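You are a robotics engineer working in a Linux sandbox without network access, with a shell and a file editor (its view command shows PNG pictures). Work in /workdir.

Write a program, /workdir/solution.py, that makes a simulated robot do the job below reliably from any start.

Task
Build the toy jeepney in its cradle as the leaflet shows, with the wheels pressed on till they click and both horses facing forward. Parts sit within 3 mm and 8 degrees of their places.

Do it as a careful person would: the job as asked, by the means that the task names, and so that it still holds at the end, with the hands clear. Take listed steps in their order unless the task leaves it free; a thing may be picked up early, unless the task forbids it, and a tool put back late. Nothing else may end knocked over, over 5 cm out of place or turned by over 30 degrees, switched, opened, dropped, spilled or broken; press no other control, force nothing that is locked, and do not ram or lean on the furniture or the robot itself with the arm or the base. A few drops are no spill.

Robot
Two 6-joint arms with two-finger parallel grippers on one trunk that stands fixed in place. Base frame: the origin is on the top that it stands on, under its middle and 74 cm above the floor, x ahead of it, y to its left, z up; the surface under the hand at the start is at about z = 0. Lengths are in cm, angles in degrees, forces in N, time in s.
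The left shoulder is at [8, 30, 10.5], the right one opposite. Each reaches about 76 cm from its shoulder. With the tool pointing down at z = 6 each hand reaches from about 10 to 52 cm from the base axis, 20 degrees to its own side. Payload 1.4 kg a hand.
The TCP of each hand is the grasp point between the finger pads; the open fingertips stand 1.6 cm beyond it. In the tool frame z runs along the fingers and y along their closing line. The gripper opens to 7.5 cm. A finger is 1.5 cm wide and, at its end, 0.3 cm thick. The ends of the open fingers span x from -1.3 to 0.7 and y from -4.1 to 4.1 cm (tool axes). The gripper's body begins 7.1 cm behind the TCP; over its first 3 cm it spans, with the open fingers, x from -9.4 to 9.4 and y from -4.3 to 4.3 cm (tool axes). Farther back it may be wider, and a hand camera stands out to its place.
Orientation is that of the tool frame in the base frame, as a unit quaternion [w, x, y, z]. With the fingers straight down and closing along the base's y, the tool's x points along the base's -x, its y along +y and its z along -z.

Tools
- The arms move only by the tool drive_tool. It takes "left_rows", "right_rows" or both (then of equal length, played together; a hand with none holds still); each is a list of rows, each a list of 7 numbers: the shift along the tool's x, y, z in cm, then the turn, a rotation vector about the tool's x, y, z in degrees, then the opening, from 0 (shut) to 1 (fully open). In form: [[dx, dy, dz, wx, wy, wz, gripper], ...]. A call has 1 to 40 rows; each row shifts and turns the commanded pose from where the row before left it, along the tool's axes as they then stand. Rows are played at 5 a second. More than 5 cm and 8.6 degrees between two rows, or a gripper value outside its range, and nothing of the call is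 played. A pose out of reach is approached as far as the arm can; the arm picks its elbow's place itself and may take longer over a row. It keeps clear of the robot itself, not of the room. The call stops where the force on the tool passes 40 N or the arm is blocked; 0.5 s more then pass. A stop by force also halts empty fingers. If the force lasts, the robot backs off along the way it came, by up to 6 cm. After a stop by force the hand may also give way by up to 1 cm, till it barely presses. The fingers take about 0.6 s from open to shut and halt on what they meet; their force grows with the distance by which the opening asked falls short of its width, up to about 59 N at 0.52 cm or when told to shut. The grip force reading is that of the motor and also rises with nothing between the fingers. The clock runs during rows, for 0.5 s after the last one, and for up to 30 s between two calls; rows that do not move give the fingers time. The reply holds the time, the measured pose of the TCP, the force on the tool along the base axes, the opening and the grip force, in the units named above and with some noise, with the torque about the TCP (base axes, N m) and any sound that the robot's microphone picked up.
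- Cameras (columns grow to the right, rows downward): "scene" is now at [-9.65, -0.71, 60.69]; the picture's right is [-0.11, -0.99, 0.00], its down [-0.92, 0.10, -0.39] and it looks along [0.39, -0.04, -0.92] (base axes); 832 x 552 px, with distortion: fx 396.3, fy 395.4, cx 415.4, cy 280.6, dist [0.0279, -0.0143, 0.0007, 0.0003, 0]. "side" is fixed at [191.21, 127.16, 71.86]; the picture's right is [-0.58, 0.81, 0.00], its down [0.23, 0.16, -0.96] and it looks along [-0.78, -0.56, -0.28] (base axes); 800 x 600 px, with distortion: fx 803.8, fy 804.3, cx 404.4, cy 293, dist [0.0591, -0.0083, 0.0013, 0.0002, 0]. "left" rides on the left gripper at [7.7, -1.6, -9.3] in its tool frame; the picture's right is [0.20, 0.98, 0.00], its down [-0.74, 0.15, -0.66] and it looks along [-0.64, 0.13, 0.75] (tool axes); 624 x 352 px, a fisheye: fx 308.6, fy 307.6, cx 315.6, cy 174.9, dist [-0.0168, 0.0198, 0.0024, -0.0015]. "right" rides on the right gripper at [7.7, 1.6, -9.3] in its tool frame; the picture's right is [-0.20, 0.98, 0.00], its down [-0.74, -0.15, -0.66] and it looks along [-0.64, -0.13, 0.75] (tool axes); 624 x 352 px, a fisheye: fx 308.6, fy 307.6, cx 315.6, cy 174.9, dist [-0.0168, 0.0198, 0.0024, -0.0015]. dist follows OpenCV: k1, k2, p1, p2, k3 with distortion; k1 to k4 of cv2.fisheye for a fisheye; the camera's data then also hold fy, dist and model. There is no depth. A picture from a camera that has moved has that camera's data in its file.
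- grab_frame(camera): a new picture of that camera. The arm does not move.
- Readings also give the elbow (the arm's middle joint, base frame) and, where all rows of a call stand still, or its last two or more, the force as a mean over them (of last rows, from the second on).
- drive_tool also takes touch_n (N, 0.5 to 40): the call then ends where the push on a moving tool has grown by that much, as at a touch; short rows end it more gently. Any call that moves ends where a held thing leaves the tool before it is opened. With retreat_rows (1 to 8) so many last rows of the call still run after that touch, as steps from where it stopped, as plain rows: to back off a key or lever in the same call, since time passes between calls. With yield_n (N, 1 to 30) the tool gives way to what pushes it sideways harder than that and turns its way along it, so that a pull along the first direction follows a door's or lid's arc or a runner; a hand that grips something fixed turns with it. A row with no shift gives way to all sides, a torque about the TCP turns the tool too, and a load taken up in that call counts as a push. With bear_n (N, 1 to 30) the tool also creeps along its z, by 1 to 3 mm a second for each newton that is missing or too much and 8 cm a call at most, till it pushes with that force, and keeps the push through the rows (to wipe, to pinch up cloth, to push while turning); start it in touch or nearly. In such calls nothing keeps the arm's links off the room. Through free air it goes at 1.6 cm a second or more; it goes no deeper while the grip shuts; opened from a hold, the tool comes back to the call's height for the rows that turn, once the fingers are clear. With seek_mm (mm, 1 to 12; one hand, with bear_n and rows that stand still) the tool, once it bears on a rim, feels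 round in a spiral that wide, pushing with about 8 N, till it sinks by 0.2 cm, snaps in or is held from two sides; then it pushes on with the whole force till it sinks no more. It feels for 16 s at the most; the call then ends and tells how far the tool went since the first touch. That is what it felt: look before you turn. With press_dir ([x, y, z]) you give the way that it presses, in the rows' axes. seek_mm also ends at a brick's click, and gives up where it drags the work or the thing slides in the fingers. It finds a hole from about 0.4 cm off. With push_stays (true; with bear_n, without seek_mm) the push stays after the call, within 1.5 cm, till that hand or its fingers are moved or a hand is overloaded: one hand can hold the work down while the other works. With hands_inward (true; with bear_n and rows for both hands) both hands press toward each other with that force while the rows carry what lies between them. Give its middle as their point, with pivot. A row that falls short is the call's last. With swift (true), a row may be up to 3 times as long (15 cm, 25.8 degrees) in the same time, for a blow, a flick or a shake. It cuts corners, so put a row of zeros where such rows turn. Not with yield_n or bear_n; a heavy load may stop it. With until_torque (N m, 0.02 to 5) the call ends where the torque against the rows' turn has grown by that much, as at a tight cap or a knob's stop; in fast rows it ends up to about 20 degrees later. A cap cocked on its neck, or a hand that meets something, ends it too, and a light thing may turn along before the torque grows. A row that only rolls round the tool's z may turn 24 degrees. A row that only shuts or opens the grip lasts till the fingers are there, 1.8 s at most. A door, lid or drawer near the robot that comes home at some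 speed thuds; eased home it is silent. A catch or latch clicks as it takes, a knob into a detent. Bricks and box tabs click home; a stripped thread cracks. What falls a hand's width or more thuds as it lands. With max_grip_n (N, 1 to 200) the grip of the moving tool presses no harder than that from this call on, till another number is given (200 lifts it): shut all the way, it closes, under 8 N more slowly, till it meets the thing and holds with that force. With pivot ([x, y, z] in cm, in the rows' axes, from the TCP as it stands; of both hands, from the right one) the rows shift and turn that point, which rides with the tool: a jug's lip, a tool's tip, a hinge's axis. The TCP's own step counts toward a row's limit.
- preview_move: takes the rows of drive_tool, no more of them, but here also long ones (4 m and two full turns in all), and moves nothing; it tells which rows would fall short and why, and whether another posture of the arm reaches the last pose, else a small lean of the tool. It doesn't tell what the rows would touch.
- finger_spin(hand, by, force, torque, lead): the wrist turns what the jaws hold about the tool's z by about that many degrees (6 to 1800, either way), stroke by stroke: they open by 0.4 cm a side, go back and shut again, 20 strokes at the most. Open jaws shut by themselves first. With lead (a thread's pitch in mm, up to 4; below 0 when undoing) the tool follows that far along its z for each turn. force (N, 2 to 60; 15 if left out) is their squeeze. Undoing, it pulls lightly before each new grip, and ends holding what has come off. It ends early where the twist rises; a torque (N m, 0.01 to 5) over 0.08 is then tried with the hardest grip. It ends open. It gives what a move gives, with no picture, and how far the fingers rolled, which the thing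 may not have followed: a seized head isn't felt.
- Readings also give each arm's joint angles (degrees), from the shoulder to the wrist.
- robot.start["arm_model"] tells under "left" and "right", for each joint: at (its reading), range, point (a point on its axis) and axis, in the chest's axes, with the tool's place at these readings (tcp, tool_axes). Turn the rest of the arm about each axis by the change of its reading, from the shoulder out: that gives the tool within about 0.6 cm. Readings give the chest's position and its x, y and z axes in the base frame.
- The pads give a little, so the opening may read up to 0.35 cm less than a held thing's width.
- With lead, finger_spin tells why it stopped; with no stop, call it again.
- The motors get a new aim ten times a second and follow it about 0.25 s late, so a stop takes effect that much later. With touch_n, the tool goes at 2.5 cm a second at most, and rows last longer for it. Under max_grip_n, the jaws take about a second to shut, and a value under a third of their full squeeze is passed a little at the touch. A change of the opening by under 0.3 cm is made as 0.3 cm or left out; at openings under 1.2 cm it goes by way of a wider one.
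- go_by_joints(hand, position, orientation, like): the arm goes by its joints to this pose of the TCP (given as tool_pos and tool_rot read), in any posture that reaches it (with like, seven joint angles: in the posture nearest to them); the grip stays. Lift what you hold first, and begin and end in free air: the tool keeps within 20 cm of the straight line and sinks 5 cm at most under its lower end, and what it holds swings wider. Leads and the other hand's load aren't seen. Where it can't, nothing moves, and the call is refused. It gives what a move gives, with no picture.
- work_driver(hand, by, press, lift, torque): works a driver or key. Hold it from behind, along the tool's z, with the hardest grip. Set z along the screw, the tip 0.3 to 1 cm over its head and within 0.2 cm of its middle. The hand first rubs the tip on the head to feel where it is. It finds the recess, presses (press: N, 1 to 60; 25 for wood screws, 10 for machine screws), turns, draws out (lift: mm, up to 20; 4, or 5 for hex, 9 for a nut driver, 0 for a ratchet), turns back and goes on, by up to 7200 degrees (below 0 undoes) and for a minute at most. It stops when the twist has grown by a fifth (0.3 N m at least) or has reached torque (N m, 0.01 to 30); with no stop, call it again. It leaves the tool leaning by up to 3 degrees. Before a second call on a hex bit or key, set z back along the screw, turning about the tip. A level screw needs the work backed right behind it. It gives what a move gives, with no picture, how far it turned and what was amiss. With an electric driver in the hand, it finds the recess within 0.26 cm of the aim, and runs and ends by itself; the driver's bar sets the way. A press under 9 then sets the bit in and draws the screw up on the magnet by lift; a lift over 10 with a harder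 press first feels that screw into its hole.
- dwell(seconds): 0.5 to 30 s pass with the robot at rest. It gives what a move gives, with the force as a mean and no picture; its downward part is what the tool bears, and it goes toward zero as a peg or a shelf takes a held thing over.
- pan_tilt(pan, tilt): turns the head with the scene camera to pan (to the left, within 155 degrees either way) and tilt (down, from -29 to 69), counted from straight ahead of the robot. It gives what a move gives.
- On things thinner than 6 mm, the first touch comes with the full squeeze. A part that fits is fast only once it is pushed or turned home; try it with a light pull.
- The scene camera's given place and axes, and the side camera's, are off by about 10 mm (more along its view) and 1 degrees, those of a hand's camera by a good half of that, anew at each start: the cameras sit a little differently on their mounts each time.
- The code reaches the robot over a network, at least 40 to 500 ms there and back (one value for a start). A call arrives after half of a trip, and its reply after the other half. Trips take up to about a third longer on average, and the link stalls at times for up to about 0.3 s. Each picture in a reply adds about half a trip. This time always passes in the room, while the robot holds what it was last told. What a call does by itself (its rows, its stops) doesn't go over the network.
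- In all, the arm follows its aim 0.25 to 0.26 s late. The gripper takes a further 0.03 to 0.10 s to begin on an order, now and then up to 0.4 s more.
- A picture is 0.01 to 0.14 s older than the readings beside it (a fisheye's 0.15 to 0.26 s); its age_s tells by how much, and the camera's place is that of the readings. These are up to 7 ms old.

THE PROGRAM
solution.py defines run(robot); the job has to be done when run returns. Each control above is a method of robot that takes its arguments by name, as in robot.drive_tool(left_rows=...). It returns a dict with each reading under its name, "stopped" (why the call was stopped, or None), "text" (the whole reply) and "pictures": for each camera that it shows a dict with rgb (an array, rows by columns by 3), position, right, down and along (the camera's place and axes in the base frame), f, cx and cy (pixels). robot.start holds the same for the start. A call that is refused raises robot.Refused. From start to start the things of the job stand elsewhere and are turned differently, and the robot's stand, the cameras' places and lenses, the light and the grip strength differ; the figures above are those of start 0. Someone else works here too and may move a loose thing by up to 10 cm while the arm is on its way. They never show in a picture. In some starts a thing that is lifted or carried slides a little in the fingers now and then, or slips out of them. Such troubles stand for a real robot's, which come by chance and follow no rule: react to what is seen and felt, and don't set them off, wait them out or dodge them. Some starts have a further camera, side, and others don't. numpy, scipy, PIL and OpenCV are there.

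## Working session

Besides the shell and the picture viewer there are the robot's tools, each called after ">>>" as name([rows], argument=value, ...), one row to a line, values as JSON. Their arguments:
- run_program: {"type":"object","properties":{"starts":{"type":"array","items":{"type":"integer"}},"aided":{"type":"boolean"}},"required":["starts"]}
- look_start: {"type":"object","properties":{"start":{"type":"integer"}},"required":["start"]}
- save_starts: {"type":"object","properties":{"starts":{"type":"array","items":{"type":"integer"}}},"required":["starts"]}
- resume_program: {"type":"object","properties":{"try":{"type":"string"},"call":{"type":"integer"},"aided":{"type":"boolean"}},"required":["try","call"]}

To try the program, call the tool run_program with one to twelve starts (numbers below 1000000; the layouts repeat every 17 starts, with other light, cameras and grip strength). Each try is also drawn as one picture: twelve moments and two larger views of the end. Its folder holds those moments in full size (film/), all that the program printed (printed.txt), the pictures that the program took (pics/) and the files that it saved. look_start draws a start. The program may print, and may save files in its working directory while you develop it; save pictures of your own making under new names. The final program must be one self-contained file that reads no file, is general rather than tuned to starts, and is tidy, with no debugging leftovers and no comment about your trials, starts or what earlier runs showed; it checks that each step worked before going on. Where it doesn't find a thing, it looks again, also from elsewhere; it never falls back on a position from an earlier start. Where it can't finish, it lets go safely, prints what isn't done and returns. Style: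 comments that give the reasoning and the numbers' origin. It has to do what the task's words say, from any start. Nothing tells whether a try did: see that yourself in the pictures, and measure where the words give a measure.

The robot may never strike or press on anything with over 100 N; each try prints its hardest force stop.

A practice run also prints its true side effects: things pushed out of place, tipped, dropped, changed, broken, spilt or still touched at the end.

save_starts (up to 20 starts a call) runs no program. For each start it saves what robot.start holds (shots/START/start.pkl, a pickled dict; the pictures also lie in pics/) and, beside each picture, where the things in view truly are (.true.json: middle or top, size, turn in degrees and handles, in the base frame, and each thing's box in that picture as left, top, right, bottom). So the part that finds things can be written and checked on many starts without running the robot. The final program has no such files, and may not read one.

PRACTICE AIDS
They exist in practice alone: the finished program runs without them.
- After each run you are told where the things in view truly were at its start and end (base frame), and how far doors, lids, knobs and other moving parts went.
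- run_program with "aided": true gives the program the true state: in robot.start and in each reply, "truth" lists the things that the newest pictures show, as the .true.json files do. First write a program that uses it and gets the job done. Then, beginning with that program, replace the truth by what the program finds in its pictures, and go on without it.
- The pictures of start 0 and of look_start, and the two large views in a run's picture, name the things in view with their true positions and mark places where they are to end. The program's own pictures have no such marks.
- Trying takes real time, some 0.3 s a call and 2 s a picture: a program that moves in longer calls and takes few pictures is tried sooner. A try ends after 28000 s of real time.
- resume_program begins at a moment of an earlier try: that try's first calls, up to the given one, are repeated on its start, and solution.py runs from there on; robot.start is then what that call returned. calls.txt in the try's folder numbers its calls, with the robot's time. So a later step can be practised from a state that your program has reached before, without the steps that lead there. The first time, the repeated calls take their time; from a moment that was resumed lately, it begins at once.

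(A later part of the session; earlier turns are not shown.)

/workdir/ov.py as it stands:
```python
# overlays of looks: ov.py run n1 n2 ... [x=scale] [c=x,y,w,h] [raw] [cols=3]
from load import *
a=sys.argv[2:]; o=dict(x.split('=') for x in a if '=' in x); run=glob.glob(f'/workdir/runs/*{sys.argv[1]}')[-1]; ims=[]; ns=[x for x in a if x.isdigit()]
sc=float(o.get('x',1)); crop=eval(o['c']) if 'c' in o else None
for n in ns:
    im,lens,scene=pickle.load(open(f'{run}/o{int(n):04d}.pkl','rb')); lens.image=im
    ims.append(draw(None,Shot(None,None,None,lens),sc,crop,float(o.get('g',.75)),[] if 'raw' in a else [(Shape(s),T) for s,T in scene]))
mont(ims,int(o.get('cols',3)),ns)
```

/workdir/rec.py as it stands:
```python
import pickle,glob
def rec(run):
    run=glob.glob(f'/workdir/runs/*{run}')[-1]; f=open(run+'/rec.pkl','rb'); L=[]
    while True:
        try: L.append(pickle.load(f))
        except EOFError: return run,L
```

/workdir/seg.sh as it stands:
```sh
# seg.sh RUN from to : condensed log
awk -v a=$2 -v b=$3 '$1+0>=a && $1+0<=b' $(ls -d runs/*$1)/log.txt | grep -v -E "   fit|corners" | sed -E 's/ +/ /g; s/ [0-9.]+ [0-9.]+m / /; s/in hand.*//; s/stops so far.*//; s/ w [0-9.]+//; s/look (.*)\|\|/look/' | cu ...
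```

```bash
cd /workdir && cat src/j_planner.py
```

```text
# ----------------------------------------------------------------------------------------------
# Planning the next move of a part: straight to its seat, or by way of one or two stops, where
# it gets another grip or another hand. Costs are in about the risk of a tilt of 40 degrees.
# ----------------------------------------------------------------------------------------------
Move = collections.namedtuple("Move", "cost part hand grip width skew opening seat")

# Beyond the reach of a square grip, the fingers may close askew: the part then leans over and turns
# on the spot (degrees) into line with the pads. A slot lets it lean, but its board would turn too.
SKEWS = sorted((abs(lean) / 4 + abs(turn) / 8, lean, turn)
               for lean in (0, -8, 8, -16, 16) for turn in (0, -5, 5, -10, 10, -20, 20, -30, 30, -45, 45))
TURN_IN_SLOT, STOP_COST = 10, 5
SIGHT = np.array([-0.6, 0, 0.8])        # from the hand's camera to the pads, in the tool frame
# The cost of standing a part upright on the table, where it may tip over.
TOP_HEAVY = {"wheel": 4, "panel": 4, "windscreen": 4, "horse": 3}


class Planner:
    def __init__(self, world, part, without=(), keep_off=(), failed=()):
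        """`without` are things taken to be gone; stops are to be far from the places `keep_off`;
        grips and stops like those of the `failed` moves are dearer."""
        self.world, self.part, self.without, self.keep_off = world, part, [part, *without], keep_off
        self.grips, self.hands = Grips(part), list(world.hands.values())
        self.spaces = [Space(world, hand, OPEN, self.without, other_parked=True) for hand in self.hands]
        self.grips.keep_clear_of([thing for thing in world.things if thing.known and thing.holder is part])
        self.take, self.skew, self.opening = map(np.array, zip(*map(self.takes, self.spaces)))
        self.shunned, self.failed = np.zeros(self.take.shape), [move for move in failed if move.part is part]
        for move in self.failed:
            unlike = np.linalg.norm((self.grips.pose - move.grip) * (3, 3, 3, 1), axis=(1, 2))
            self.shunned[self.hands.index(move.hand)] += 3 * ramp(unlike, 3, 1)
        self.take = self.take + self.shunned * (not isinstance(part.holder, Hand))

    def costs(self, space, T, spare=SPARE_TO_TAKE, way_out=LIFT):
        return pose_costs(space, T @ self.grips.pose, self.grips.width + spare, way_out)

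    def takes(self, space):
        """For each grip, the cost of taking the part where it is, and the skew and opening for that."""
        grips, part = self.grips, self.part
        cost, skews, openings = np.full(len(grips.cost), np.inf), grips.pose.copy(), grips.width.copy()
        if isinstance(part.holder, Hand):
            cost[0] = 0 if part.holder is space.hand else np.inf
            return cost, skews, openings
        X = part.pose @ grips.pose
        # In a slot, the part has to lean about its foot, or it would push the board along.
        lever = (X[:, 2] @ np.r_[PAD, 1] - part.pose[2, 3] - 0.4) * (part.holder is not None)
        for extra, lean, turn in SKEWS[:1] if part.kind == "wheel" else SKEWS:
            if part.holder is not None:
                extra += abs(turn) / 3 if abs(turn) <= TURN_IN_SLOT else np.inf
            # What costs much more than the best take can't win, not even if it spares a stop.
            i = np.flatnonzero((np.minimum(cost, cost.min() + STOP_COST + 3) > extra + grips.cost) & (X[:, 2, 2] < -0.3))
            if len(i):
                skew = skewed(X[i], lean, turn, lever[i])
                spare = SPARE_TO_TAKE + np.hypot(lean, turn) / 14 + np.round(2 * lever[i] * np.sin(abs(lean) * DEG), 1)
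                opening = np.minimum(grips.width[i] + spare, OPEN)
                new = extra + grips.cost[i] + pose_costs(space, X[i] @ skew, opening, LIFT)
                for k in np.flatnonzero(new < cost[i]):
                    if not extra or straddles(part.shape, grips.pose[i[k]] @ skew[k], opening[k]):
                        cost[i[k]], skews[i[k]], openings[i[k]] = new[k], skew[k], opening[k]
        return cost, skews, openings

    def leaves(self, seat):
        """For each hand and grip, the cost of setting the part into the seat."""
        strays = [(thing.shape, thing.pose) for thing in self.world.things
                  if thing.known and thing.holder is None and thing not in self.without and thing.kind in FACES]
        swept = np.vstack([apply(shift(out * way_out_of(seat)) @ seat_pose(seat), self.part.shape.skin) for out in (0, 0.7, 1.4)])
        if gaps(swept, np.zeros(len(swept)), strays).min() < 0.6:
            return np.full(self.take.shape, np.inf)
        return self.grips.best_in_family(self.poor_view(seat) + np.array([
            self.costs(space, seat_pose(seat), SPARE_TO_LEAVE, way_out_of(seat)) for space in self.spaces]))

    def poor_view(self, seat):
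        """A camera that looks level can't tell how far the part is from a slot or a peg below it.
        That is worst for a bench, which has to meet two pegs at once."""
        sight = (seat_pose(seat) @ self.grips.pose)[:, 2, :3] @ SIGHT
        weight = 0 if seat.holder is None else {"wheel": 0, "bench": 10}.get(self.part.kind, 5)
        return weight * ramp(-sight, 0.5, 0.1)

    def best(self, total, seat):
        h, k = np.unravel_index(total.argmin(), total.shape)
        return Move(total[h, k], self.part, self.hands[h], self.grips.pose[k], self.grips.width[k],
                    self.skew[h, k], self.opening[h, k], seat)

    def next_move(self, seat):
        """Close to the arm's foot, the camera may find room only if the horse goes in at a slant.
        It then rights itself; it would stay leaning beyond 12 degrees."""
        if self.part.kind == "horse" and np.isinf(self.leaves(seat).min()):
            slants = [pose(rot([lean * DEG, 0, turn * DEG])) for lean in (-8, 8) for turn in (0, -4, 4)]
            seat = min((seat._replace(slant=slant) for slant in slants), key=lambda seat: self.leaves(seat).min())
        leave = self.leaves(seat) + self.shunned
        direct = self.best(self.take + leave, seat)
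        if direct.cost < STOP_COST + 2 or np.isinf(leave.min()):
            return direct
        return min(direct, self.to_stop(leave), key=lambda move: move.cost)

    def to_stop(self, leave=0):
        """The best move to a stop, if it costs `leave` to finish with each hand and grip."""
        move = self.best(self.take + np.inf, None)
        for crowded in (False, True):
            if np.isinf(move.cost) and np.isfinite(self.take.min()):
                move = self.to_one_of(self.slot_stops() + self.table_stops(crowded), leave)
        return move

    def to_one_of(self, stops, leave):
        """Stops on the table are first rated as if it were bare, and in full only once they seem best."""
        if not stops:
            return self.best(self.take + np.inf, None)
        stops, extra = [stop for stop, _ in stops], STOP_COST + np.array([cost for _, cost in stops], float)
        for move in self.failed:
            extra += [2 * (np.linalg.norm((seat_pose(stop) - seat_pose(move.seat))[:3, 3]) < 2) for stop in stops]
        bare = [Space(self.world, hand, OPEN, self.world.things, other_parked=True) for hand in self.hands]

        def rate(stop, spaces):
            return [self.costs(space, seat_pose(stop)) for space in spaces]
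        exact = np.array([stop.holder is not None for stop in stops])
        work = np.array([rate(stop, self.spaces if full else bare) for stop, full in zip(stops, exact)], np.float32)
        unseen = np.array([[self.poor_view(stop)] for stop in stops], np.float32)
        while True:
            down, up = self.grips.best_in_family(work + unseen), work + self.grips.cost
            last = extra + (up + leave).min((1, 2))
            onward = np.minimum(last, extra + (up + (down + last[:, None, None]).min(0)).min((1, 2)))
            total = self.take + down + onward[:, None, None]
            k = total.min((1, 2)).argmin()
            if exact[k] or np.isinf(total[k].min()):
                return self.best(total[k], stops[k])
            work[k], exact[k] = rate(stops[k], self.spaces), True

    def wanted_free(self, place):
        return any(np.linalg.norm(place[:2] - spot[:2]) < 10 + self.part.shape.radius for spot in self.keep_off)

    def slot_stops(self):
        """Empty slots in the boards, either way round. All are as wide, so a panel also stands on end
        in a windscreen's, and a horse stands in any."""
        kind, stops = self.part.kind, []
        for board in (thing for thing in self.world.things if thing.known and thing.kind.endswith("board")):
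            others = [(thing.shape, thing.pose) for thing in self.world.things
                      if thing.known and thing not in (board, self.part)]
            for slot_kind, T, _ in board_slots(1 if board.kind == "left board" else -1):
                ways = [np.eye(4)] * (slot_kind == kind)
                if (slot_kind, kind) == ("windscreen", "panel"):
                    ways = [flat(0, 0, np.pi / 2) @ resting(kind, (0, turn, 0)) for turn in (-90, 90)]
                if kind == "horse" and slot_kind in ("windscreen", "sign", "panel"):
                    ways = [flat(0, 0, np.pi / 2 * (slot_kind != "panel"))]
                place = apply(board.pose @ T, [(0, 0, 0.5)])
                if gaps(place, np.zeros(1), others)[0] > 0.8 and not self.wanted_free(place[0]):
                    stops += [(Seat(board, T @ flat(0, 0, yaw) @ way, LIFT), 1) for way in ways for yaw in (0, np.pi)]
        return stops

    def stances(self):
        """The ways of leaving the part on the table, with their costs. One that has tumbled may have
        to be turned over by stages; and at a pinch it is let go of just as it hangs, from close above."""
        part = self.part
        turns = [((0, 0, 0), TOP_HEAVY.get(part.kind, 0))] + [((0, 90, 0), 3)] * (part.kind == "bench")
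        if part.kind == "wheel" or part.tumbled:
            turns += [(turn, 1) for turn in TUMBLED.get(part.kind, ())]
        stances = [(resting(part.kind, turn), cost) for turn, cost in turns]
        if isinstance(part.holder, Hand):
            hanging = rotvec(rot([0, np.pi, 0]) @ part.local[:3, :3]) / DEG
            stances.append((shift(0.6 * UP) @ resting(part.kind, hanging), 15))
        return stances

    def table_stops(self, crowded):
        """Poses on bare table, in the best spots for each hand and for both together. On a crowded
        table more spots are tried, and with less room round them."""
        world, bodies, kind = self.world, self.world.bodies([self.part]), self.part.kind
        spots = np.array([(x, y, 1.0) for x in np.arange(-30, 70, 2) for y in np.arange(-50, 100, 2)])
        spots = spots[world.on_table(spots, 3) & (gaps(spots, np.zeros(len(spots)), bodies) > 2.5)]
        spots = spots[[not self.wanted_free(spot) for spot in spots]]
        elbow_room = cKDTree(np.vstack([apply(T, shape.skin) for shape, T in bodies])).query(spots)[0]
        # A hand works best 25 to 42 cm from its foot, and in front of the head's pole.
        awkward = np.array([np.maximum(np.abs(np.linalg.norm(spots - hand.links.foot, axis=1) - 33.5) - 8.5, 0)
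                            for hand in self.hands]) + np.maximum(5 - spots[:, 0], 0)
        chosen = []
        for weights, count in (((0.5, 0), 5), ((0.5, 0.5), 16 if crowded else 3)):
            merit = np.minimum(elbow_room, 12) - weights @ awkward
            for _ in range(min(count, len(spots))):
                chosen.append(merit.argmax())
                merit[np.linalg.norm(spots - spots[chosen[-1]], axis=1) < 5] -= 3
        skin, yaws = self.part.shape.skin[::3], np.arange(0, 360, 24) * DEG

        def comes_down_freely(T):
            swept = np.vstack([apply(T, skin) + up * UP for up in (0, 3.5)])
            return gaps(swept, np.zeros(len(swept)), bodies).min() > (1 if crowded else 2)
        poses = [(flat(*spots[k, :2], yaw) @ stance, cost) for k in set(chosen) for stance, cost in self.stances()
                 for yaw in (yaws[:1] if kind == "wheel" and abs(stance[2, 1]) > 0.99 else yaws)]
        return [(Seat(None, T, LIFT), cost) for T, cost in poses if comes_down_freely(T)]


# ----------------------------------------------------------------------------------------------
# A part beyond the reach of any grip is drawn nearer. With the hand rolled on its side and nearly
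# level, the shut fingers reach 7 cm farther than a grip does. On a flat top they would only slide,
# as they rub no harder than the table: their sloping underside has to lie on a far edge.
# ----------------------------------------------------------------------------------------------
CELL, CELLS = 0.2, 45       # height maps: cm a cell, and cells to either side of the part's middle
GRID = np.stack(np.meshgrid(*[np.arange(-CELLS, CELLS + 1) * CELL] * 2, 0, indexing="ij"), -1)[:, :, 0]


def height_map(shape, T):
    rays = unit(GRID.reshape(-1, 3) - 1000 * UP)
    depth = shape.cast(apply(inv(T), 1000 * UP), rays @ T[:3, :3])[0]
    return np.maximum(1000 + depth * rays[:, 2], 0).reshape(GRID.shape[:2])


def resting_heights(heights, R):
    """Over each cell: the height of the tool point at which the shut fingers, turned by R, touch
    the part, and where (x, y) they touch it."""
    ring = np.concatenate([np.linspace(a, b, 25) for a, b in itertools.pairwise([(0, -1), (0, 1), (1, 1), (1, -1), (0, -1)])])
    points = np.vstack([np.c_[0.54 + (back - 0.54) * ring[:, 0], outer * ring[:, 1], np.full(len(ring), z)] @ R.T
                        for z in np.arange(1.6, -3, -0.08) for back, _, outer in [finger_section(z)]])
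    points = points[np.argsort(points[:, 2])]
    cells, lowest = np.unique(np.rint(points[:, :2] / CELL).astype(int), axis=0, return_index=True)
    padded, n = np.pad(heights, CELLS), len(heights)
    touching = np.array([padded[i:i + n, j:j + n] - z for (i, j), z in zip(cells + CELLS, points[lowest, 2])], np.float32)
    return touching.max(0), GRID[..., :2] + cells[touching.argmax(0)] * CELL


def chance_of_holding(resting_at, contact, way):
    """For each cell, the chance that the part follows a pull along `way`. The fingers should rise
    squarely along the pull, also if they come down 0.4 cm off, should have no drop beside them, and
    should pull in line with the part's middle. The weights come from a friction model of the parts."""
    slope = np.stack(np.gradient(cv2.blur(resting_at, (3, 3)), CELL), -1)
    rise = slope @ way
    square = rise / (np.linalg.norm(slope, axis=2) + 1e-6)
    merit = (1.3 * square + minimum_filter(square, 5).clip(0, 1) + 3 * minimum_filter(rise, 5).clip(0, 0.25)
             - 1.4 * np.minimum(resting_at - minimum_filter(resting_at, 5), 1)
             - 0.45 * np.abs(contact @ (way[1], -way[0])) - 0.3 * np.maximum(contact @ way, 0))
    return ((minimum_filter(rise, 3) > 0.12) & (minimum_filter(square, 3) > 0.4)) / (1 + np.exp(0.2 - merit))


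def plan_drag(world, hand, part, tried):
    """How many cm nearer the part is likely to come, the tool's pose in the part's frame, and the
    shift to make. It shuns the spots (part's frame) that have been `tried`."""
    middle = apply(part.pose, part.shape.centre)
    frame = flat(*middle[:2], np.arctan2(*(middle - hand.links.foot)[1::-1]))     # x points away from the arm
    heights, skin = height_map(part.shape, inv(frame) @ part.pose), apply(part.pose, part.shape.skin)
    pulls = []
    for turn in np.arange(-60, 61, 15) * DEG:
        way = -np.array([np.cos(turn), np.sin(turn), 0])
        free = [gaps(skin + cm * frame[:3, :3] @ way, np.zeros(len(skin)), world.obstacles([part])).min() > 0.8
                for cm in range(2, 10)]
        length = 1 + np.argmin([*free, False])
        pulls += [length * way] * int(length > 2)
    fresh = np.ones(heights.shape)
    for spot in tried:
        fresh *= 1 - 0.4 * ramp(np.linalg.norm((GRID - apply(inv(frame) @ part.pose, spot))[..., :2], axis=2), 2.5, 1)
    options = []
    for tilt, roll in itertools.product(range(50, 76, 5), (-105, -90, -75, -60, -30, 0, 30, 60, 75, 90, 105)):
        R = hand.links.forward([0, 0, np.pi / 2, (90 - tilt) * DEG, 0, roll * DEG])[0][0, :3, :3]
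        resting_at, contact = resting_heights(heights, R)
        for pull in pulls:
            gain = -pull[0] * chance_of_holding(resting_at, contact, unit(pull[:2])) * fresh
            i, j = np.nonzero(gain > 0.5)
            X = np.tile(pose(R), (len(i), 1, 1))
            X[:, :3, 3] = np.c_[GRID[i, j, :2], resting_at[i, j]]
            room = hand.postures(shift(1.5 * UP) @ frame @ X)[1]
            gain = gain[i, j] * (1 - 0.25 * ramp(room, 8 * DEG, 0)) * (room > 2 * DEG)
            options += [(gain[k], frame @ X[k], frame[:3, :3] @ pull) for k in np.argsort(-gain)[:6:2] if gain[k]]
    space, balls = Space(world, hand, 0, [part], other_parked=True), hand_balls(0, 0)
    for gain, X, pull in sorted(options, key=lambda option: -option[0]):
        q, room = hand.postures(np.array([shift(share * pull) @ X for share in np.linspace(0, 1, 6)]))
        lies_on_it = gaps(apply(shift(0.3 * UP) @ X, balls[:, :3]), balls[:, 3], [(part.shape, part.pose)]).min() < 0
        if room.min() > 1 * DEG and space.clearance(q).min() > 0.45 and not lies_on_it:
            return gain, inv(part.pose) @ X, pull
    return 0, None, None
```

```bash
cd /workdir && export OMP_NUM_THREADS=1 OPENBLAS_NUM_THREADS=1 && cat tr.py; SRC=src_016 python tr.py 016_start108 0.5 roof windscreen sign | tail -30; bash seg.sh 016_start108 296 310 220
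```

```text
# truth changes over a run: tr.py RUN [min move]
import sys,numpy as np
from rec import rec
run,L=rec(sys.argv[1]); th=float(sys.argv[2]) if len(sys.argv)>2 else .5; flt=sys.argv[3:]
last={}
for n,(k,a,r) in enumerate(L):
    for t in r.get('truth',[]):
        if flt and not any(x in t['name'] for x in flt): continue
        c=np.array(t['centre']); key=t['name']; P=last.setdefault(key,[])
        d=[np.linalg.norm(c-p[0])+abs((t['yaw']-p[1]+180)%360-180)/15 for p in P]
        if not d or min(d)>th: P.append((c,t['yaw'])); print(n,key,c,t['yaw'],t['size'],t['foot_top_z'])
0 windscreen [51.8 20.3  3.9] -30.0 [0.7, 6.1, 6.2] [0.8, 7.0]
0 toy roof [  4.2 -12.1   1.5] -141.0 [18.0, 8.7, 2.9] [0.0, 2.9]
0 route sign [56.6  9.2  1.3] 118.0 [0.7, 5.2, 2.6] [0.0, 2.6]
193 windscreen [52.  20.4  5.2] -30.0 [0.7, 6.1, 6.2] [2.1, 8.3]
195 windscreen [33.1 16.6 10.7] -44.0 [0.7, 6.1, 6.2] [7.6, 13.8]
197 windscreen [33.  16.5  9.3] -45.0 [0.7, 6.1, 6.2] [6.1, 12.4]
200 windscreen [32.9 16.4  8.5] -44.0 [0.7, 6.1, 6.2] [5.3, 11.6]
202 windscreen [33.  16.5  7.9] -45.0 [0.7, 6.1, 6.2] [4.8, 11.1]
289 toy roof [  4.2 -12.1   2.5] -141.0 [18.0, 8.7, 2.9] [1.0, 3.9]
291 toy roof [38.3 11.3 14.8] -45.0 [18.0, 8.7, 2.9] [13.3, 16.3]
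293 toy roof [38.4 11.1 13. ] -44.0 [18.0, 8.7, 2.9] [11.5, 14.4]
295 toy roof [38.5 11.  12. ] -44.0 [18.0, 8.7, 2.9] [10.5, 13.4]
308 toy roof [38.3 11.4 11.9] -45.0 [18.0, 8.7, 2.9] [10.5, 13.4]
310 toy roof [37.9 11.  12.5] -42.0 [18.0, 8.7, 2.9] [10.3, 14.7]
313 toy roof [38.7 11.7 12. ] -44.0 [18.0, 8.7, 2.9] [10.5, 13.5]
315 windscreen [22.8 11.8  4. ] -93.0 [0.7, 6.1, 6.2] [1.8, 6.2]
315 toy roof [25.7 -0.2  2.6] -42.0 [18.0, 8.7, 2.9] [-0.4, 5.6]
315 route sign [56.  10.3  0.4] -62.0 [0.7, 5.2, 2.6] [0.0, 0.7]
316 windscreen [22.8 12.5  1.7] -149.0 [0.7, 6.1, 6.2] [0.8, 2.6]
316 toy roof [26.3  0.   2.5] -44.0 [18.0, 8.7, 2.9] [-0.7, 5.8]
333 route sign [57.4  9.8  0.4] -46.0 [0.7, 5.2, 2.6] [0.0, 0.7]
334 route sign [58.1  9.8  0.4] -99.0 [0.7, 5.2, 2.6] [0.0, 0.7]
346 route sign [58.   9.3  0.5] -21.0 [0.7, 5.2, 2.6] [0.0, 0.9]
347 route sign [57.9  9.3  1.5] -24.0 [0.7, 5.2, 2.6] [1.1, 1.9]
349 route sign [33.2 16.3 15.7] -44.0 [0.7, 5.2, 2.6] [14.3, 17.0]
351 route sign [33.3 16.1 14.1] -44.0 [0.7, 5.2, 2.6] [12.7, 15.4]
354 route sign [33.3 16.2 13. ] -43.0 [0.7, 5.2, 2.6] [11.6, 14.3]
358 route sign [34.6 14.9  5.2] -56.0 [0.7, 5.2, 2.6] [4.8, 5.5]
 296 l rows 2 lag -0.10 -0.11 0.10 | -0.2 -0.3 0.4 F 1 -0 -2 
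 296 seated 0.04 0.02 0.08 | 0.1 -0.0 0.3 
 297 l rows 8 lag 0.06 -0.20 0.11 | 0.1 0.2 0.4 F -1 1 -4 
 298 look true 3.3 0.0 11.9 yaw 0 err 0.01 0.06 -0.06
 298 LEFT roof 0.01 0.07 -0.02 | 0.0 0.3 0.3
 299 l rows 11 lag 0.15 0.03 0.25 | -0.5 -0.2 -0.2 F -2 1 -2 
 300 look true 3.3 0.0 11.9 yaw 0 err -0.02 0.07 -0.07
 300 LEFT roof -0.02 0.08 -0.02 | 0.0 0.1 0.4
 300 MOVE sign left cost 2.9 grip 0.40 -0.00 2.51 | -177.3 0.0 31.3 skew 0 0 0 to roof
 301 l rows 20 lag 0.02 -0.54 0.16 | 0.6 0.3 -0.1 F -2 2 1 
 302 look true 17.7 11.2 1.3 yaw 162 err 2.11 0.61 1.27
 302 SETBACK the sign has been moved
 302 MOVE sign left cost 3.6 grip 0.00 0.21 2.58 | 116.4 -116.4 20.5 skew 4 1 -9 to roof
 303 l rows 26 lag -0.27 0.00 0.24 | 0.4 0.4 0.6 F -5 4 -2 
 304 look true 17.7 11.2 1.3 yaw 162 err -0.06 0.26 1.31
 305 l rows 4 lag -0.55 -0.92 0.34 | 2.5 -0.4 1.7 F 8 -6 4 
 306 l rows 3 lag -0.88 -1.70 0.52 | 4.8 -1.2 2.8 F -2 1 0 
 307 l rows 2 lag -1.19 -2.44 0.58 | 6.8 -2.0 4.0 F 1 -0 1 
 308 l rows 4 lag -1.07 -3.05 0.91 | 8.3 -2.0 4.3 F 6 -8 6 
 309 look true 17.5 11.5 1.3 yaw 163 err -0.69 -0.25 1.30
 310 l rows 3 lag 0.20 0.34 -0.52 | -1.4 0.6 -1.9 F 11 -10 3 
```

```bash
cd /workdir && export OMP_NUM_THREADS=1 OPENBLAS_NUM_THREADS=1 && SRC=src_016 python ov.py 016_start108 298 300 302 304 309 316 cols=2
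```

```text
(no output)
```

View /workdir/v/m.jpg

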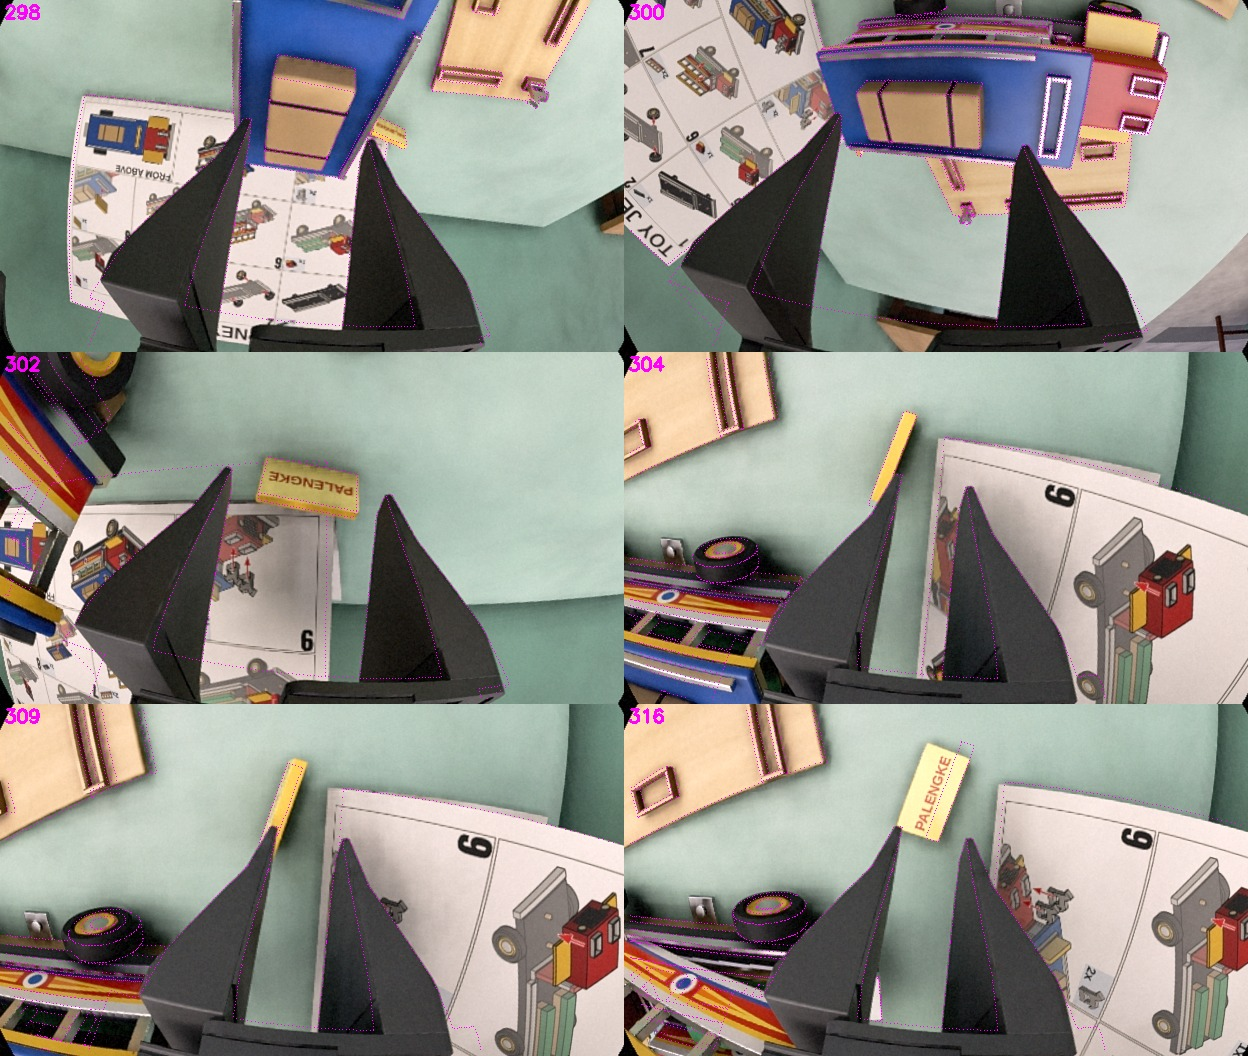

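```bash
cd /workdir && cat src/h_arm.py src/g_plan.py; grep -n "sign" runs/*016_start108/log.txt | head -20 | cut -c1-260
```

```text
# ----------------------------------------------------------------------------------------------
# Driving an arm.
# ----------------------------------------------------------------------------------------------
STAND_OFF = 4.5     # cm along the fingers from which a grip is begun, and to which the hand leaves


class Setback(Exception):
    """A step did not work out; the caller looks again and makes a new plan."""


class Impasse(Setback):
    """There is no plan to be made."""


class Misfit(Setback):
    """A part does not go into its seat."""


class Defeat(Exception):
    """A step has been tried often enough; the work ends."""


def between_poses(A, B, cm, degrees):
    """Poses from A (left out) to B in a straight line, in steps no greater than these."""
    step = untwist(inv(A) @ B)
    count = int(max(np.linalg.norm(step[:3]) / cm, np.linalg.norm(step[3:]) / (degrees * DEG))) + 1
    return [A @ twist(step * (k + 1) / count) for k in range(count)]


class Arm:
    """Rows move the commanded pose, which is not read back: it is reckoned here."""
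    GIVE = np.array([0.2, 0.2, 0.2, 3.0, 3.0, 3.0]) * DEG / 100     # how the joints yield, per N cm

    def __init__(self, robot, world, hand):
        self.robot, self.world, self.hand, self.name = robot, world, hand, hand.name
        self.clicks = 0
        self.read(robot.start)
        self.command, self.opening, self.held_width = self.reading, OPEN, 0

    def read(self, reply):
        self.reply, self.reading = reply, quaternion_pose(reply, self.name)
        self.q, self.width = self.hand.links.inverse(self.reading)[0][0], reply[self.name + "_width"]
        self.clicks += "heard: snap" in reply["text"]
        self.to_present()

    def to_present(self):
        self.hand.stand_at(self.q, self.width)

    @property
    def load(self):
        return next((thing for thing in self.world.things if thing.known and thing.holder is self.hand), None)

    @property
    def force(self):
        return np.array(self.reply[self.name + "_ft_force"])

    @property
    def lead(self):
        """The step from the reading to the command; it makes up for the joints' sag and friction."""
        return untwist(inv(self.reading) @ self.command)

    def in_free_air(self):
        """Here the lead is small. If it seems great, a stop has put the reckoning off."""
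        if np.linalg.norm(self.lead / spread(1.5, 3)) > 1:
            self.command = self.reading

    def play(self, poses):
        """One row for each pose (of the readings), and a row at rest. True if it was cut short."""
        path = [self.command]
        for T in [*poses, None]:
            path += between_poses(path[-1], path[-1] if T is None else T, 4.95, 8.5)
        steps = [untwist(inv(A) @ B) for A, B in zip(path, path[1:])]
        rows = [[*map(float, np.r_[step[:3], step[3:] / DEG]), float(self.opening / OPEN)] for step in steps]
        for k in range(0, len(rows), 40):
            try:
                self.read(self.robot.drive_tool(**{self.name + "_rows": rows[k:k + 40]}))
            except self.robot.Refused as refusal:
                raise Setback(f"a move was refused ({refusal})") from refusal
            stopped = self.reply["stopped"] or "out of reach" in self.reply["text"]
            self.command = self.reading if stopped else path[min(k + 40, len(rows))]
            trace("play", self, rows[k:k + 40], {})
            if self.load and self.width < self.held_width / 2:
                self.load.fall()
                raise Setback("a part slipped out of the fingers")
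            if stopped:
                return True
        return False

    def open_to(self, width):
        self.opening = min(width, OPEN)
        self.play([self.command])

    def command_for(self, T, lead):
        q, room = self.hand.posture(T)
        if room < -2 * DEG:
            raise Setback("out of reach")
        return self.hand.links.forward(q)[0][0] @ twist(lead)

    def line_to(self, T, pace, start=None):
        """Commands that lead straight to a true pose at `pace` cm a row, keeping the present lead."""
        return between_poses(self.command if start is None else start, self.command_for(T, self.lead), pace, 4 * pace)

    def glide(self, T, pace=1.0):
        return self.play(self.line_to(T, pace))

    def stood_off(self, T):
        """The pose drawn back along the fingers, as far as the joints allow."""
        poses = [T @ shift(0, 0, -share * STAND_OFF) for share in (1, 0.75, 0.5)]
        return next((X for X in poses if self.hand.posture(X)[1] > 0.5 * DEG), poses[-1])

    def let_go(self, width):
        """Opens and draws back. A row that only opens lasts till the fingers are open."""
        self.opening = min(width, OPEN)
        self.play([self.command, *self.line_to(self.stood_off(self.hand.pose), 0.8)])

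    def miss(self, T):
        """How far (cm) the fingers are from a true pose; a turn counts at 5 cm of lever."""
        step = untwist(inv(self.hand.pose) @ T)
        return np.linalg.norm(step[:3]) + 5 * np.linalg.norm(step[3:])

    def settle(self, T, within=0.08):
        """Friction leaves the arm up to 2 mm short; a second or third go makes that up."""
        for _ in range(3):
            if self.miss(T) > within and self.glide(T):
                raise Setback("the arm was stopped")

    def leading(self, command, force, step=np.zeros(6)):
        """The command, changed so that the pads push harder by `force` (N, base axes) and the tool
        makes a small `step`. The wrist yields by some 10 degrees under 25 N: it has to lead by that."""
        links, force = self.hand.links, self.reading[:3, :3].T @ force
        by_joint = links.jacobian(self.q)
        lead = np.linalg.solve(by_joint, step) + self.GIVE * (by_joint.T @ np.r_[force, np.cross(PAD, force)])
        return links.forward(links.inverse(command)[0][0] + lead)[0][0]

    def lean(self, newtons, way, unloaded):
        """Pushes with this force along `way`, and brings the tool back to the line and the attitude
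        of the reading `unloaded`. One call gets most of the way there."""
        gone = (apply(self.reading, PAD) - apply(unloaded, PAD)) @ way
        more = (newtons + way @ self.force) * way
        goal = self.leading(self.command, more, untwist(inv(self.reading) @ shift(gone * way) @ unloaded))
        return self.play(between_poses(self.command, goal, 0.7, 2.5))

    def relax(self):
        """Takes the command's lead back, so that the tool no longer pushes."""
        self.play(between_poses(self.command, self.reading, 1.6, 5))

    def travel(self, goal, opening=None):
        """Goes to a posture by a free way, the slower the nearer it passes things. Until its camera
        has seen the work, an arm may be 1.5 cm off; so the way is to be wider than that if it can."""
        space = Space(self.world, self.hand, max(self.width, opening or 0))
        found = space.route(self.q, goal, 2.5) or space.route(self.q, goal, 1.2) or space.route(self.q, goal, 0.4)
        if found is None:
            raise Setback("no free way")
        q, clear = found
        T = self.hand.links.forward(q)[0]
        lengths = np.linalg.norm(np.diff(T[:, :3, 3], axis=0), axis=1)
        angles = Rotation.from_matrix(T[:-1, :3, :3].transpose(0, 2, 1) @ T[1:, :3, :3]).magnitude()
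        pace = np.clip(0.3 + 0.2 * np.minimum(clear[:-1], clear[1:]), 0.3, 1)
        rows = np.r_[0, np.cumsum(np.maximum(lengths / 4.6, angles / (7.8 * DEG)) / pace + 1e-6)]
        marks = np.linspace(0, rows[-1], int(rows[-1]) + 2)[1:]
        self.opening = self.opening if opening is None else min(opening, OPEN)
        if self.play(self.hand.links.forward(np.stack([np.interp(marks, rows, joint) for joint in q.T], 1))[0]):
            raise Setback("the arm was stopped")
        self.in_free_air()

    def shoot(self):
        self.in_free_air()
        reply = self.robot.grab_frame(camera=self.name)
        self.clicks += "heard: snap" in reply["text"]
        return Shot(self.hand, self.q, self.width, View(reply["pictures"][self.name], self.hand.tints))


# ----------------------------------------------------------------------------------------------
# Room to move. The arm is a set of balls, and paths are sought among postures that keep clear.
# ----------------------------------------------------------------------------------------------
FAR = 4.0                           # clearances beyond this are of no interest
FOLDS = np.array([(0, 85, 78), (-20, 90, 80), (-37, 104, 82)]) * DEG     # shoulder, elbow, pitch; the hand is high
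RANDOM = np.random.default_rng(0)
# The leaflet stands at the table's back edge; the wall rises there.
# Till the leaflet is found, all the room behind the jeepney is shunned.
WALL_BEHIND = Shape([box(11, 60, -150, 150, 0, 100, ANY)])
BEHIND_JEEPNEY = Shape([prism([(17, 0), (60, 0), (60, 28), (31, 28)], 1, -32, 26, ANY), box(37, 60, -150, 150, 0, 100, ANY)])


def finger_section(z):
    """The back edge (x) and the inner and outer faces (y) of the hull round a finger."""
    return [np.interp(-z, (-1.6, 6.0), ends) for ends in ((-0.8, -9.8), (0, 0.2), (0.29, 2.4))]


@functools.lru_cache(maxsize=64)
def hand_balls(width, camera_side):
    """Rows of (x, y, z, radius) in the tool frame. The farther from the tips, the more to spare."""
    balls = []
    for z in (1.45, 1.05, 0.6, 0.1, -0.5, -1.2, -2.0, -3.0, -4.1, -5.4):
        back, inner, outer = finger_section(z)
        r = (outer - inner) / 2
        balls += [(x, s * (width / 2 + inner + r), z, r + 0.04 * (1.45 - z)) for s in SIDES
                  for x in np.linspace(back + 1.8 * r, 0.54 - r, 3 if z > -2.5 else 4)]
    slides = max(4.3, width / 2 + 2.6) - 1.2
    balls += [(x, y, -7.2, 1.7) for x in (-8.6, -5.9, -3.2, -0.5) for y in np.linspace(-slides, slides, 4)]
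    balls += [(x, y, -8.6, 1.8) for x in (-8.1, -0.5) for y in (-3.1, 0, 3.1)]
    balls += [(-4.4, 0, z, 3.6) for z in (-11, -14, -17, -20)]
    balls += [(x, camera_side * (x + 1.5) / 5.8, -12.1 + 0.23 * x, 1.0) for x in (0.5, 2.3, 4.1, 5.9)]
    return np.array(balls + [(8.4, camera_side * 1.7, -10.2, 1.7), (8.9, camera_side * 1.8, -11.2, 1.9)])


def arm_balls(hand, q, width, load=None):
    """Centres (postures x balls x 3) and radii of the whole arm; `load` is points in the tool frame."""
    T, joints, swing_axis = hand.links.forward(q + hand.bias(hand.q))
    balls = hand_balls(round(width, 1), np.sign(hand.camera.local[1, 3]))
    if load is not None:
        balls = np.vstack([balls, np.c_[load, np.zeros(len(load))]])
    centres = [balls[:, :3] @ T[:, :3, :3].transpose(0, 2, 1) + T[:, None, :3, 3],
               joints[:, 3:] + np.array([4, 7.5])[:, None] * swing_axis[:, None]]
    for link, shares in enumerate([(0.6, 0.8, 1), (0.2, 0.4, 0.6, 0.8, 1)]):
        centres.append(joints[:, link, None] + np.array(shares)[:, None] * np.diff(joints, axis=1)[:, link, None])
    return apply(twist(hand.errors[12:18]), np.concatenate(centres, 1)), np.r_[balls[:, 3], 3.8, 3.8, [5.0] * 8]


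def clear_of_itself(hand, q, width):
    """Twice the room between the hand and its own upper arm, which is known better than other gaps.
    The camera touches that arm 3.7 cm from its axis; the robot halts the gripper 4.9 cm from it."""
    T, joints, _ = hand.links.forward(q)
    balls = hand_balls(round(width, 1), np.sign(hand.camera.local[1, 3]))
    P = balls[:, :3] @ T[:, :3, :3].transpose(0, 2, 1) + (T[:, :3, 3] - joints[:, 0])[:, None]
    axis = unit(joints[:, 1] - joints[:, 0])[:, None]
    away = np.linalg.norm(P - axis * np.clip((P * axis).sum(2, keepdims=True), 0, UPPER_ARM), axis=2)
    return 2 * (away - balls[:, 3] - np.r_[np.full(len(balls) - 6, 5.3), [4.0] * 6]).min(1)


def gaps(P, radii, bodies):
    """How far balls stay from the bodies."""
    gap = np.full(len(P), FAR)
    lo, hi = P.min(0) - FAR - radii.max(), P.max(0) + FAR + radii.max()
    for shape, T in bodies:
        centre = apply(T, shape.centre)
        if (centre + shape.radius < lo).any() or (centre - shape.radius > hi).any():
            continue
        local = apply(inv(T), P)
        outside = np.abs(local - shape.centre) - (shape.hi.max(0) - shape.centre)
        near = np.flatnonzero(np.maximum(np.maximum(outside[:, 0], outside[:, 1]), outside[:, 2]) - radii < gap)
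        for part in np.array_split(near, len(near) // 4000 + 1):
            gap[part] = np.minimum(gap[part], shape.distance(local[part]) - radii[part])
    return gap


class Space:
    """Where one arm may go at this opening, with the thing that it holds, among the other things."""

    def __init__(self, world, hand, width, without=(), other_parked=False):
        held = [t for t in world.things if t.known and t.chain[0].holder is hand and t.chain[0] not in without]
        self.hand, self.width = hand, width
        self.load = np.vstack([apply(inv(hand.pose) @ t.pose, t.shape.skin) for t in held]) if held else None
        self.bodies = world.obstacles([*without, *held])
        self.bodies += [(shape, t.pose) for kind, shape in (("leaflet", WALL_BEHIND), ("chassis", BEHIND_JEEPNEY))
                        for t in world.things if t.placed and t.kind == kind][:1]
        other = next(h for h in world.hands.values() if h is not hand)
        centres, radii = arm_balls(other, (other.parking if other_parked else other.q)[None], OPEN)
        self.other = cKDTree(centres[0, radii > 0.9])

    def clearance(self, q):
        centres, radii = arm_balls(self.hand, np.atleast_2d(q), self.width, self.load)
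        gap = gaps(centres.reshape(-1, 3), np.tile(radii, len(centres)), self.bodies).reshape(len(centres), -1)
        big = radii > 0.9
        to_other = self.other.query(centres[:, big], distance_upper_bound=15)[0] - radii[big] - 7
        return np.c_[gap, to_other, centres[..., 2] - radii, clear_of_itself(self.hand, q, self.width)].min(1)

    def postures_near(self, poses):
        """Postures for the poses; a joint that would pass its limit stays short of it."""
        links = self.hand.links
        return np.clip(self.hand.postures(np.array(poses))[0], links.low + 0.04, links.high - 0.04)

    def exits(self, q):
        """Postures through which to leave q: raised, drawn back along the fingers, or folded up."""
        T = self.hand.pose_at(q)
        inward = unit((self.hand.links.foot - T[:3, 3]) * (1, 1, 0))
        poses = [shift(up * UP + back * inward) @ T for up in (2.5, 6, 11) for back in (0, up / 2)]
        poses += [T @ shift(0, 0, -back) for back in (4, 9)]
        return [*self.postures_near(poses), *(np.r_[q[0], fold, 0, q[5]] for fold in FOLDS)]

    def side_exits(self, q):
        """More of them: raised to any side, or folded up with the hand rolled."""
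        sides = [(np.cos(a), np.sin(a), 2) for a in np.arange(0, 360, 60) * DEG]
        poses = [shift(np.multiply(side, far)) @ self.hand.pose_at(q) for side in sides for far in (1.2, 3.5)]
        return [*self.postures_near(poses), *(np.r_[q[0], fold, 0, roll * DEG] for fold in FOLDS for roll in (-90, 0, 90))]

    def route(self, start, goal, margin):
        """Postures close together from start to goal, and their clearances; None if there is no way.
        Near either end, the margin shrinks to what that end has."""
        ends = np.array([start, goal])
        at_ends, places = self.clearance(ends), self.hand.links.forward(ends)[0][:, :3, 3]

        @functools.lru_cache(maxsize=None)
        def leg(i, j):
            q = np.linspace(nodes[i], nodes[j], int(cost[i, j] / 1.5) + 2)
            away = np.linalg.norm(self.hand.links.forward(q)[0][:, None, :3, 3] - places, axis=2)
            need = np.minimum(margin, (at_ends - 0.1 + 0.2 * away).min(1))
            if self.hand.links.room(q).min() < min(0, self.hand.links.room(ends).min()) - 0.01:
                return None
            if (self.clearance(q[::4]) < need[::4]).any():
                return None
            clear = self.clearance(q)
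            return (q, clear) if (clear >= need).all() else None

        nodes = ends
        for exits in (self.exits, self.side_exits, lambda q: np.repeat(self.exits(q), 3, 0) + RANDOM.normal(0, 0.3, (33, 6))):
            more = np.vstack([exits(q) for q in ends])
            more = more[(self.hand.links.room(more) > 0.02) & (self.clearance(more) > min(margin, at_ends.min() - 0.1))]
            nodes = np.vstack([nodes, more])
            leg.cache_clear()
            cost = np.linalg.norm((nodes[:, None] - nodes) * (45, 45, 35, 25, 20, 15), axis=2) + 2
            while True:
                total, before = dijkstra(cost, indices=1, return_predecessors=True)
                if np.isinf(total[0]):
                    break
                i, legs = 0, []
                while i != 1 and leg(i, before[i]):
                    legs.append(leg(i, before[i]))
                    i = before[i]
                if i == 1:
                    return [np.concatenate(part) for part in zip(*legs)]
                cost[i, before[i]] = cost[before[i], i] = np.inf
        return None
29:  18   20.9   3.3m   fit sign 55 9 118 0.87/5.6
30:  18   20.9   3.4m   fit sign 55 9 116 0.87/5.6
41:  21   55.6   4.5m   look hand 0.75/2.2/994, hand 0.86/0.7/819, hand 0.73/0.3/969, hand 0.81/0.3/816, chassis 0.71/0.8/793, chassis 0.77/1.2/491, chassis 0.74/1.1/490, chassis 0.72/0.3/339, left board 0.87/0.7/367, left board 0.83/0.7/388, left board 0.79/0
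42:  21   55.6   4.6m   fit sign 55 9 117 0.92/9.6
69:  40   93.3   6.6m   look hand 0.78/0.4/915, chassis 0.69/2.5/794, wheel 0.82/1.3/225, left board 0.82/1.2/548, sign 0.71/1.2/52 
82:  50  132.6   9.7m   look hand 0.83/0.3/774, chassis 0.77/1.4/972, wheel 0.89/1.2/109, wheel 0.78/0.4/524, left board 0.77/1.4/615, sign 0.96/1.0/213 || true 6.9 7.2 3.7 yaw -18 err -0.05 -0.01 -0.00
84:  52  135.2   9.9m   look hand 0.79/0.3/736, chassis 0.73/1.0/1027, wheel 0.87/1.0/78, wheel 0.62/0.3/360, left board 0.71/0.7/664, sign 0.97/0.6/211 || true 7.0 6.5 2.8 yaw -17 err -0.00 0.01 -0.03
97:  61  149.1  10.8m   look hand 0.90/0.2/927, chassis 0.68/3.1/1330, wheel 1.00/1.3/207, wheel 0.89/1.1/103, left board 0.80/1.1/603, sign 0.90/0.7/176 
169: 116  246.1  16.3m   look hand 0.69/0.5/687, chassis 0.73/1.3/786, wheel 0.93/1.4/136, wheel 1.04/1.4/132, bench 0.84/0.4/370, left board 0.91/0.9/353, sign 0.92/1.0/145 || true 5.4 -1.9 9.0 yaw 0 err -0.03 -0.04 -0.01
171: 118  249.2  16.5m   look hand 0.72/0.6/679, chassis 0.68/1.9/793, wheel 0.91/1.6/133, wheel 1.05/1.0/117, bench 0.83/0.2/381, left board 0.90/0.7/357, sign 0.87/0.9/138 || true 5.8 -2.0 6.9 yaw 0 err -0.02 0.05 -0.02
184: 126  261.1  17.2m   look hand 0.77/0.3/698, chassis 0.72/0.9/733, wheel 1.04/0.6/139, wheel 0.92/1.0/123, bench 0.81/0.4/297, left board 0.91/0.7/387, sign 0.89/1.0/137 || true 5.7 -1.9 5.9 yaw 0 err -0.02 -0.04 -0.02
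253: 176  404.3  24.7m   look hand 0.66/0.2/660, bench 0.87/0.8/450, chassis 0.66/1.1/292, wheel 0.93/1.5/133, wheel 0.92/0.4/130, bench 0.63/0.5/349, left board 0.90/1.0/430, sign 0.90/1.0/142 || true 5.4 2.2 8.8 yaw 0 err 0.00 0.00 -0.04
255: 178  407.2  24.9m   look hand 0.64/0.3/654, bench 0.85/2.4/552, chassis 0.68/1.1/327, wheel 0.96/1.1/170, wheel 0.91/1.4/149, bench 0.71/0.5/375, left board 0.90/0.9/445, sign 0.90/1.1/131 || true 5.8 2.0 7.2 yaw 0 err -0.08 0.01 -0.07
269: 186  419.5  25.6m   look hand 0.72/0.6/695, chassis 0.55/1.6/425, bench 0.77/2.3/340, wheel 0.92/0.6/127, wheel 0.94/0.7/140, bench 0.64/0.6/218, left board 0.90/1.5/418, sign 0.84/1.7/125 || true 5.7 1.9 5.9 yaw 0 err -0.02 0.03 -0.04
275: 188  426.8  26.1m   look hand 0.80/0.3/735, chassis 0.66/1.1/986, wheel 0.51/1.4/296, bench 0.79/0.5/195, bench 0.63/1.0/103, wheel 0.43/0.3/61, left board 0.80/1.3/601, windscreen 0.56/1.2/189, sign 0.78/0.8/164 || true 6.5 15.9 3.9 yaw 14 err -0.12 0.08
277: 190  429.7  26.3m   look hand 0.79/0.3/721, chassis 0.54/0.6/828, wheel 0.50/1.1/324, bench 0.66/1.0/150, wheel 0.37/0.5/110, left board 0.79/0.9/619, windscreen 0.66/1.2/237, sign 0.80/1.1/145 || true 6.5 15.9 3.9 yaw 14 err -0.14 0.08 -0.07
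283: 194  438.3  26.8m   look hand 0.59/0.4/733, chassis 0.56/0.6/797, wheel 0.50/1.1/327, bench 0.73/0.6/107, windscreen 0.64/0.7/160, left board 0.79/1.0/624, sign 0.84/0.9/181 || true 6.6 16.1 5.2 yaw 14 err -0.17 -0.04 -0.16
285: 196  442.9  27.1m   look hand 0.74/0.4/735, chassis 0.62/1.2/863, bench 0.87/0.7/584, bench 0.93/1.1/361, wheel 0.89/0.9/143, wheel 0.78/1.2/119, wheel 1.02/0.8/109, wheel 0.42/1.1/70, windscreen 0.65/0.4/194, right board 0.78/0.6/404, sign 0.87/1.3/135 |
287: 198  445.6  27.4m   look hand 0.75/0.4/743, chassis 0.63/1.4/906, bench 0.86/0.8/595, bench 0.95/1.0/403, wheel 0.90/0.5/143, wheel 0.76/1.5/137, wheel 1.04/0.8/106, wheel! 0.33/0.6/74, windscreen 0.82/0.8/154, right board 0.79/0.3/393, sign 0.89/0.7/125 
299: 205  456.3  28.4m   look hand 0.86/0.6/735, chassis 0.59/0.8/880, bench 0.90/0.5/557, bench 0.86/0.4/266, wheel 0.98/0.6/140, wheel 0.84/1.0/129, wheel 1.02/0.9/127, windscreen 0.85/0.7/180, right board 0.82/0.7/484, sign 0.83/0.5/88 || true -4.4 0.1 7.9 
```

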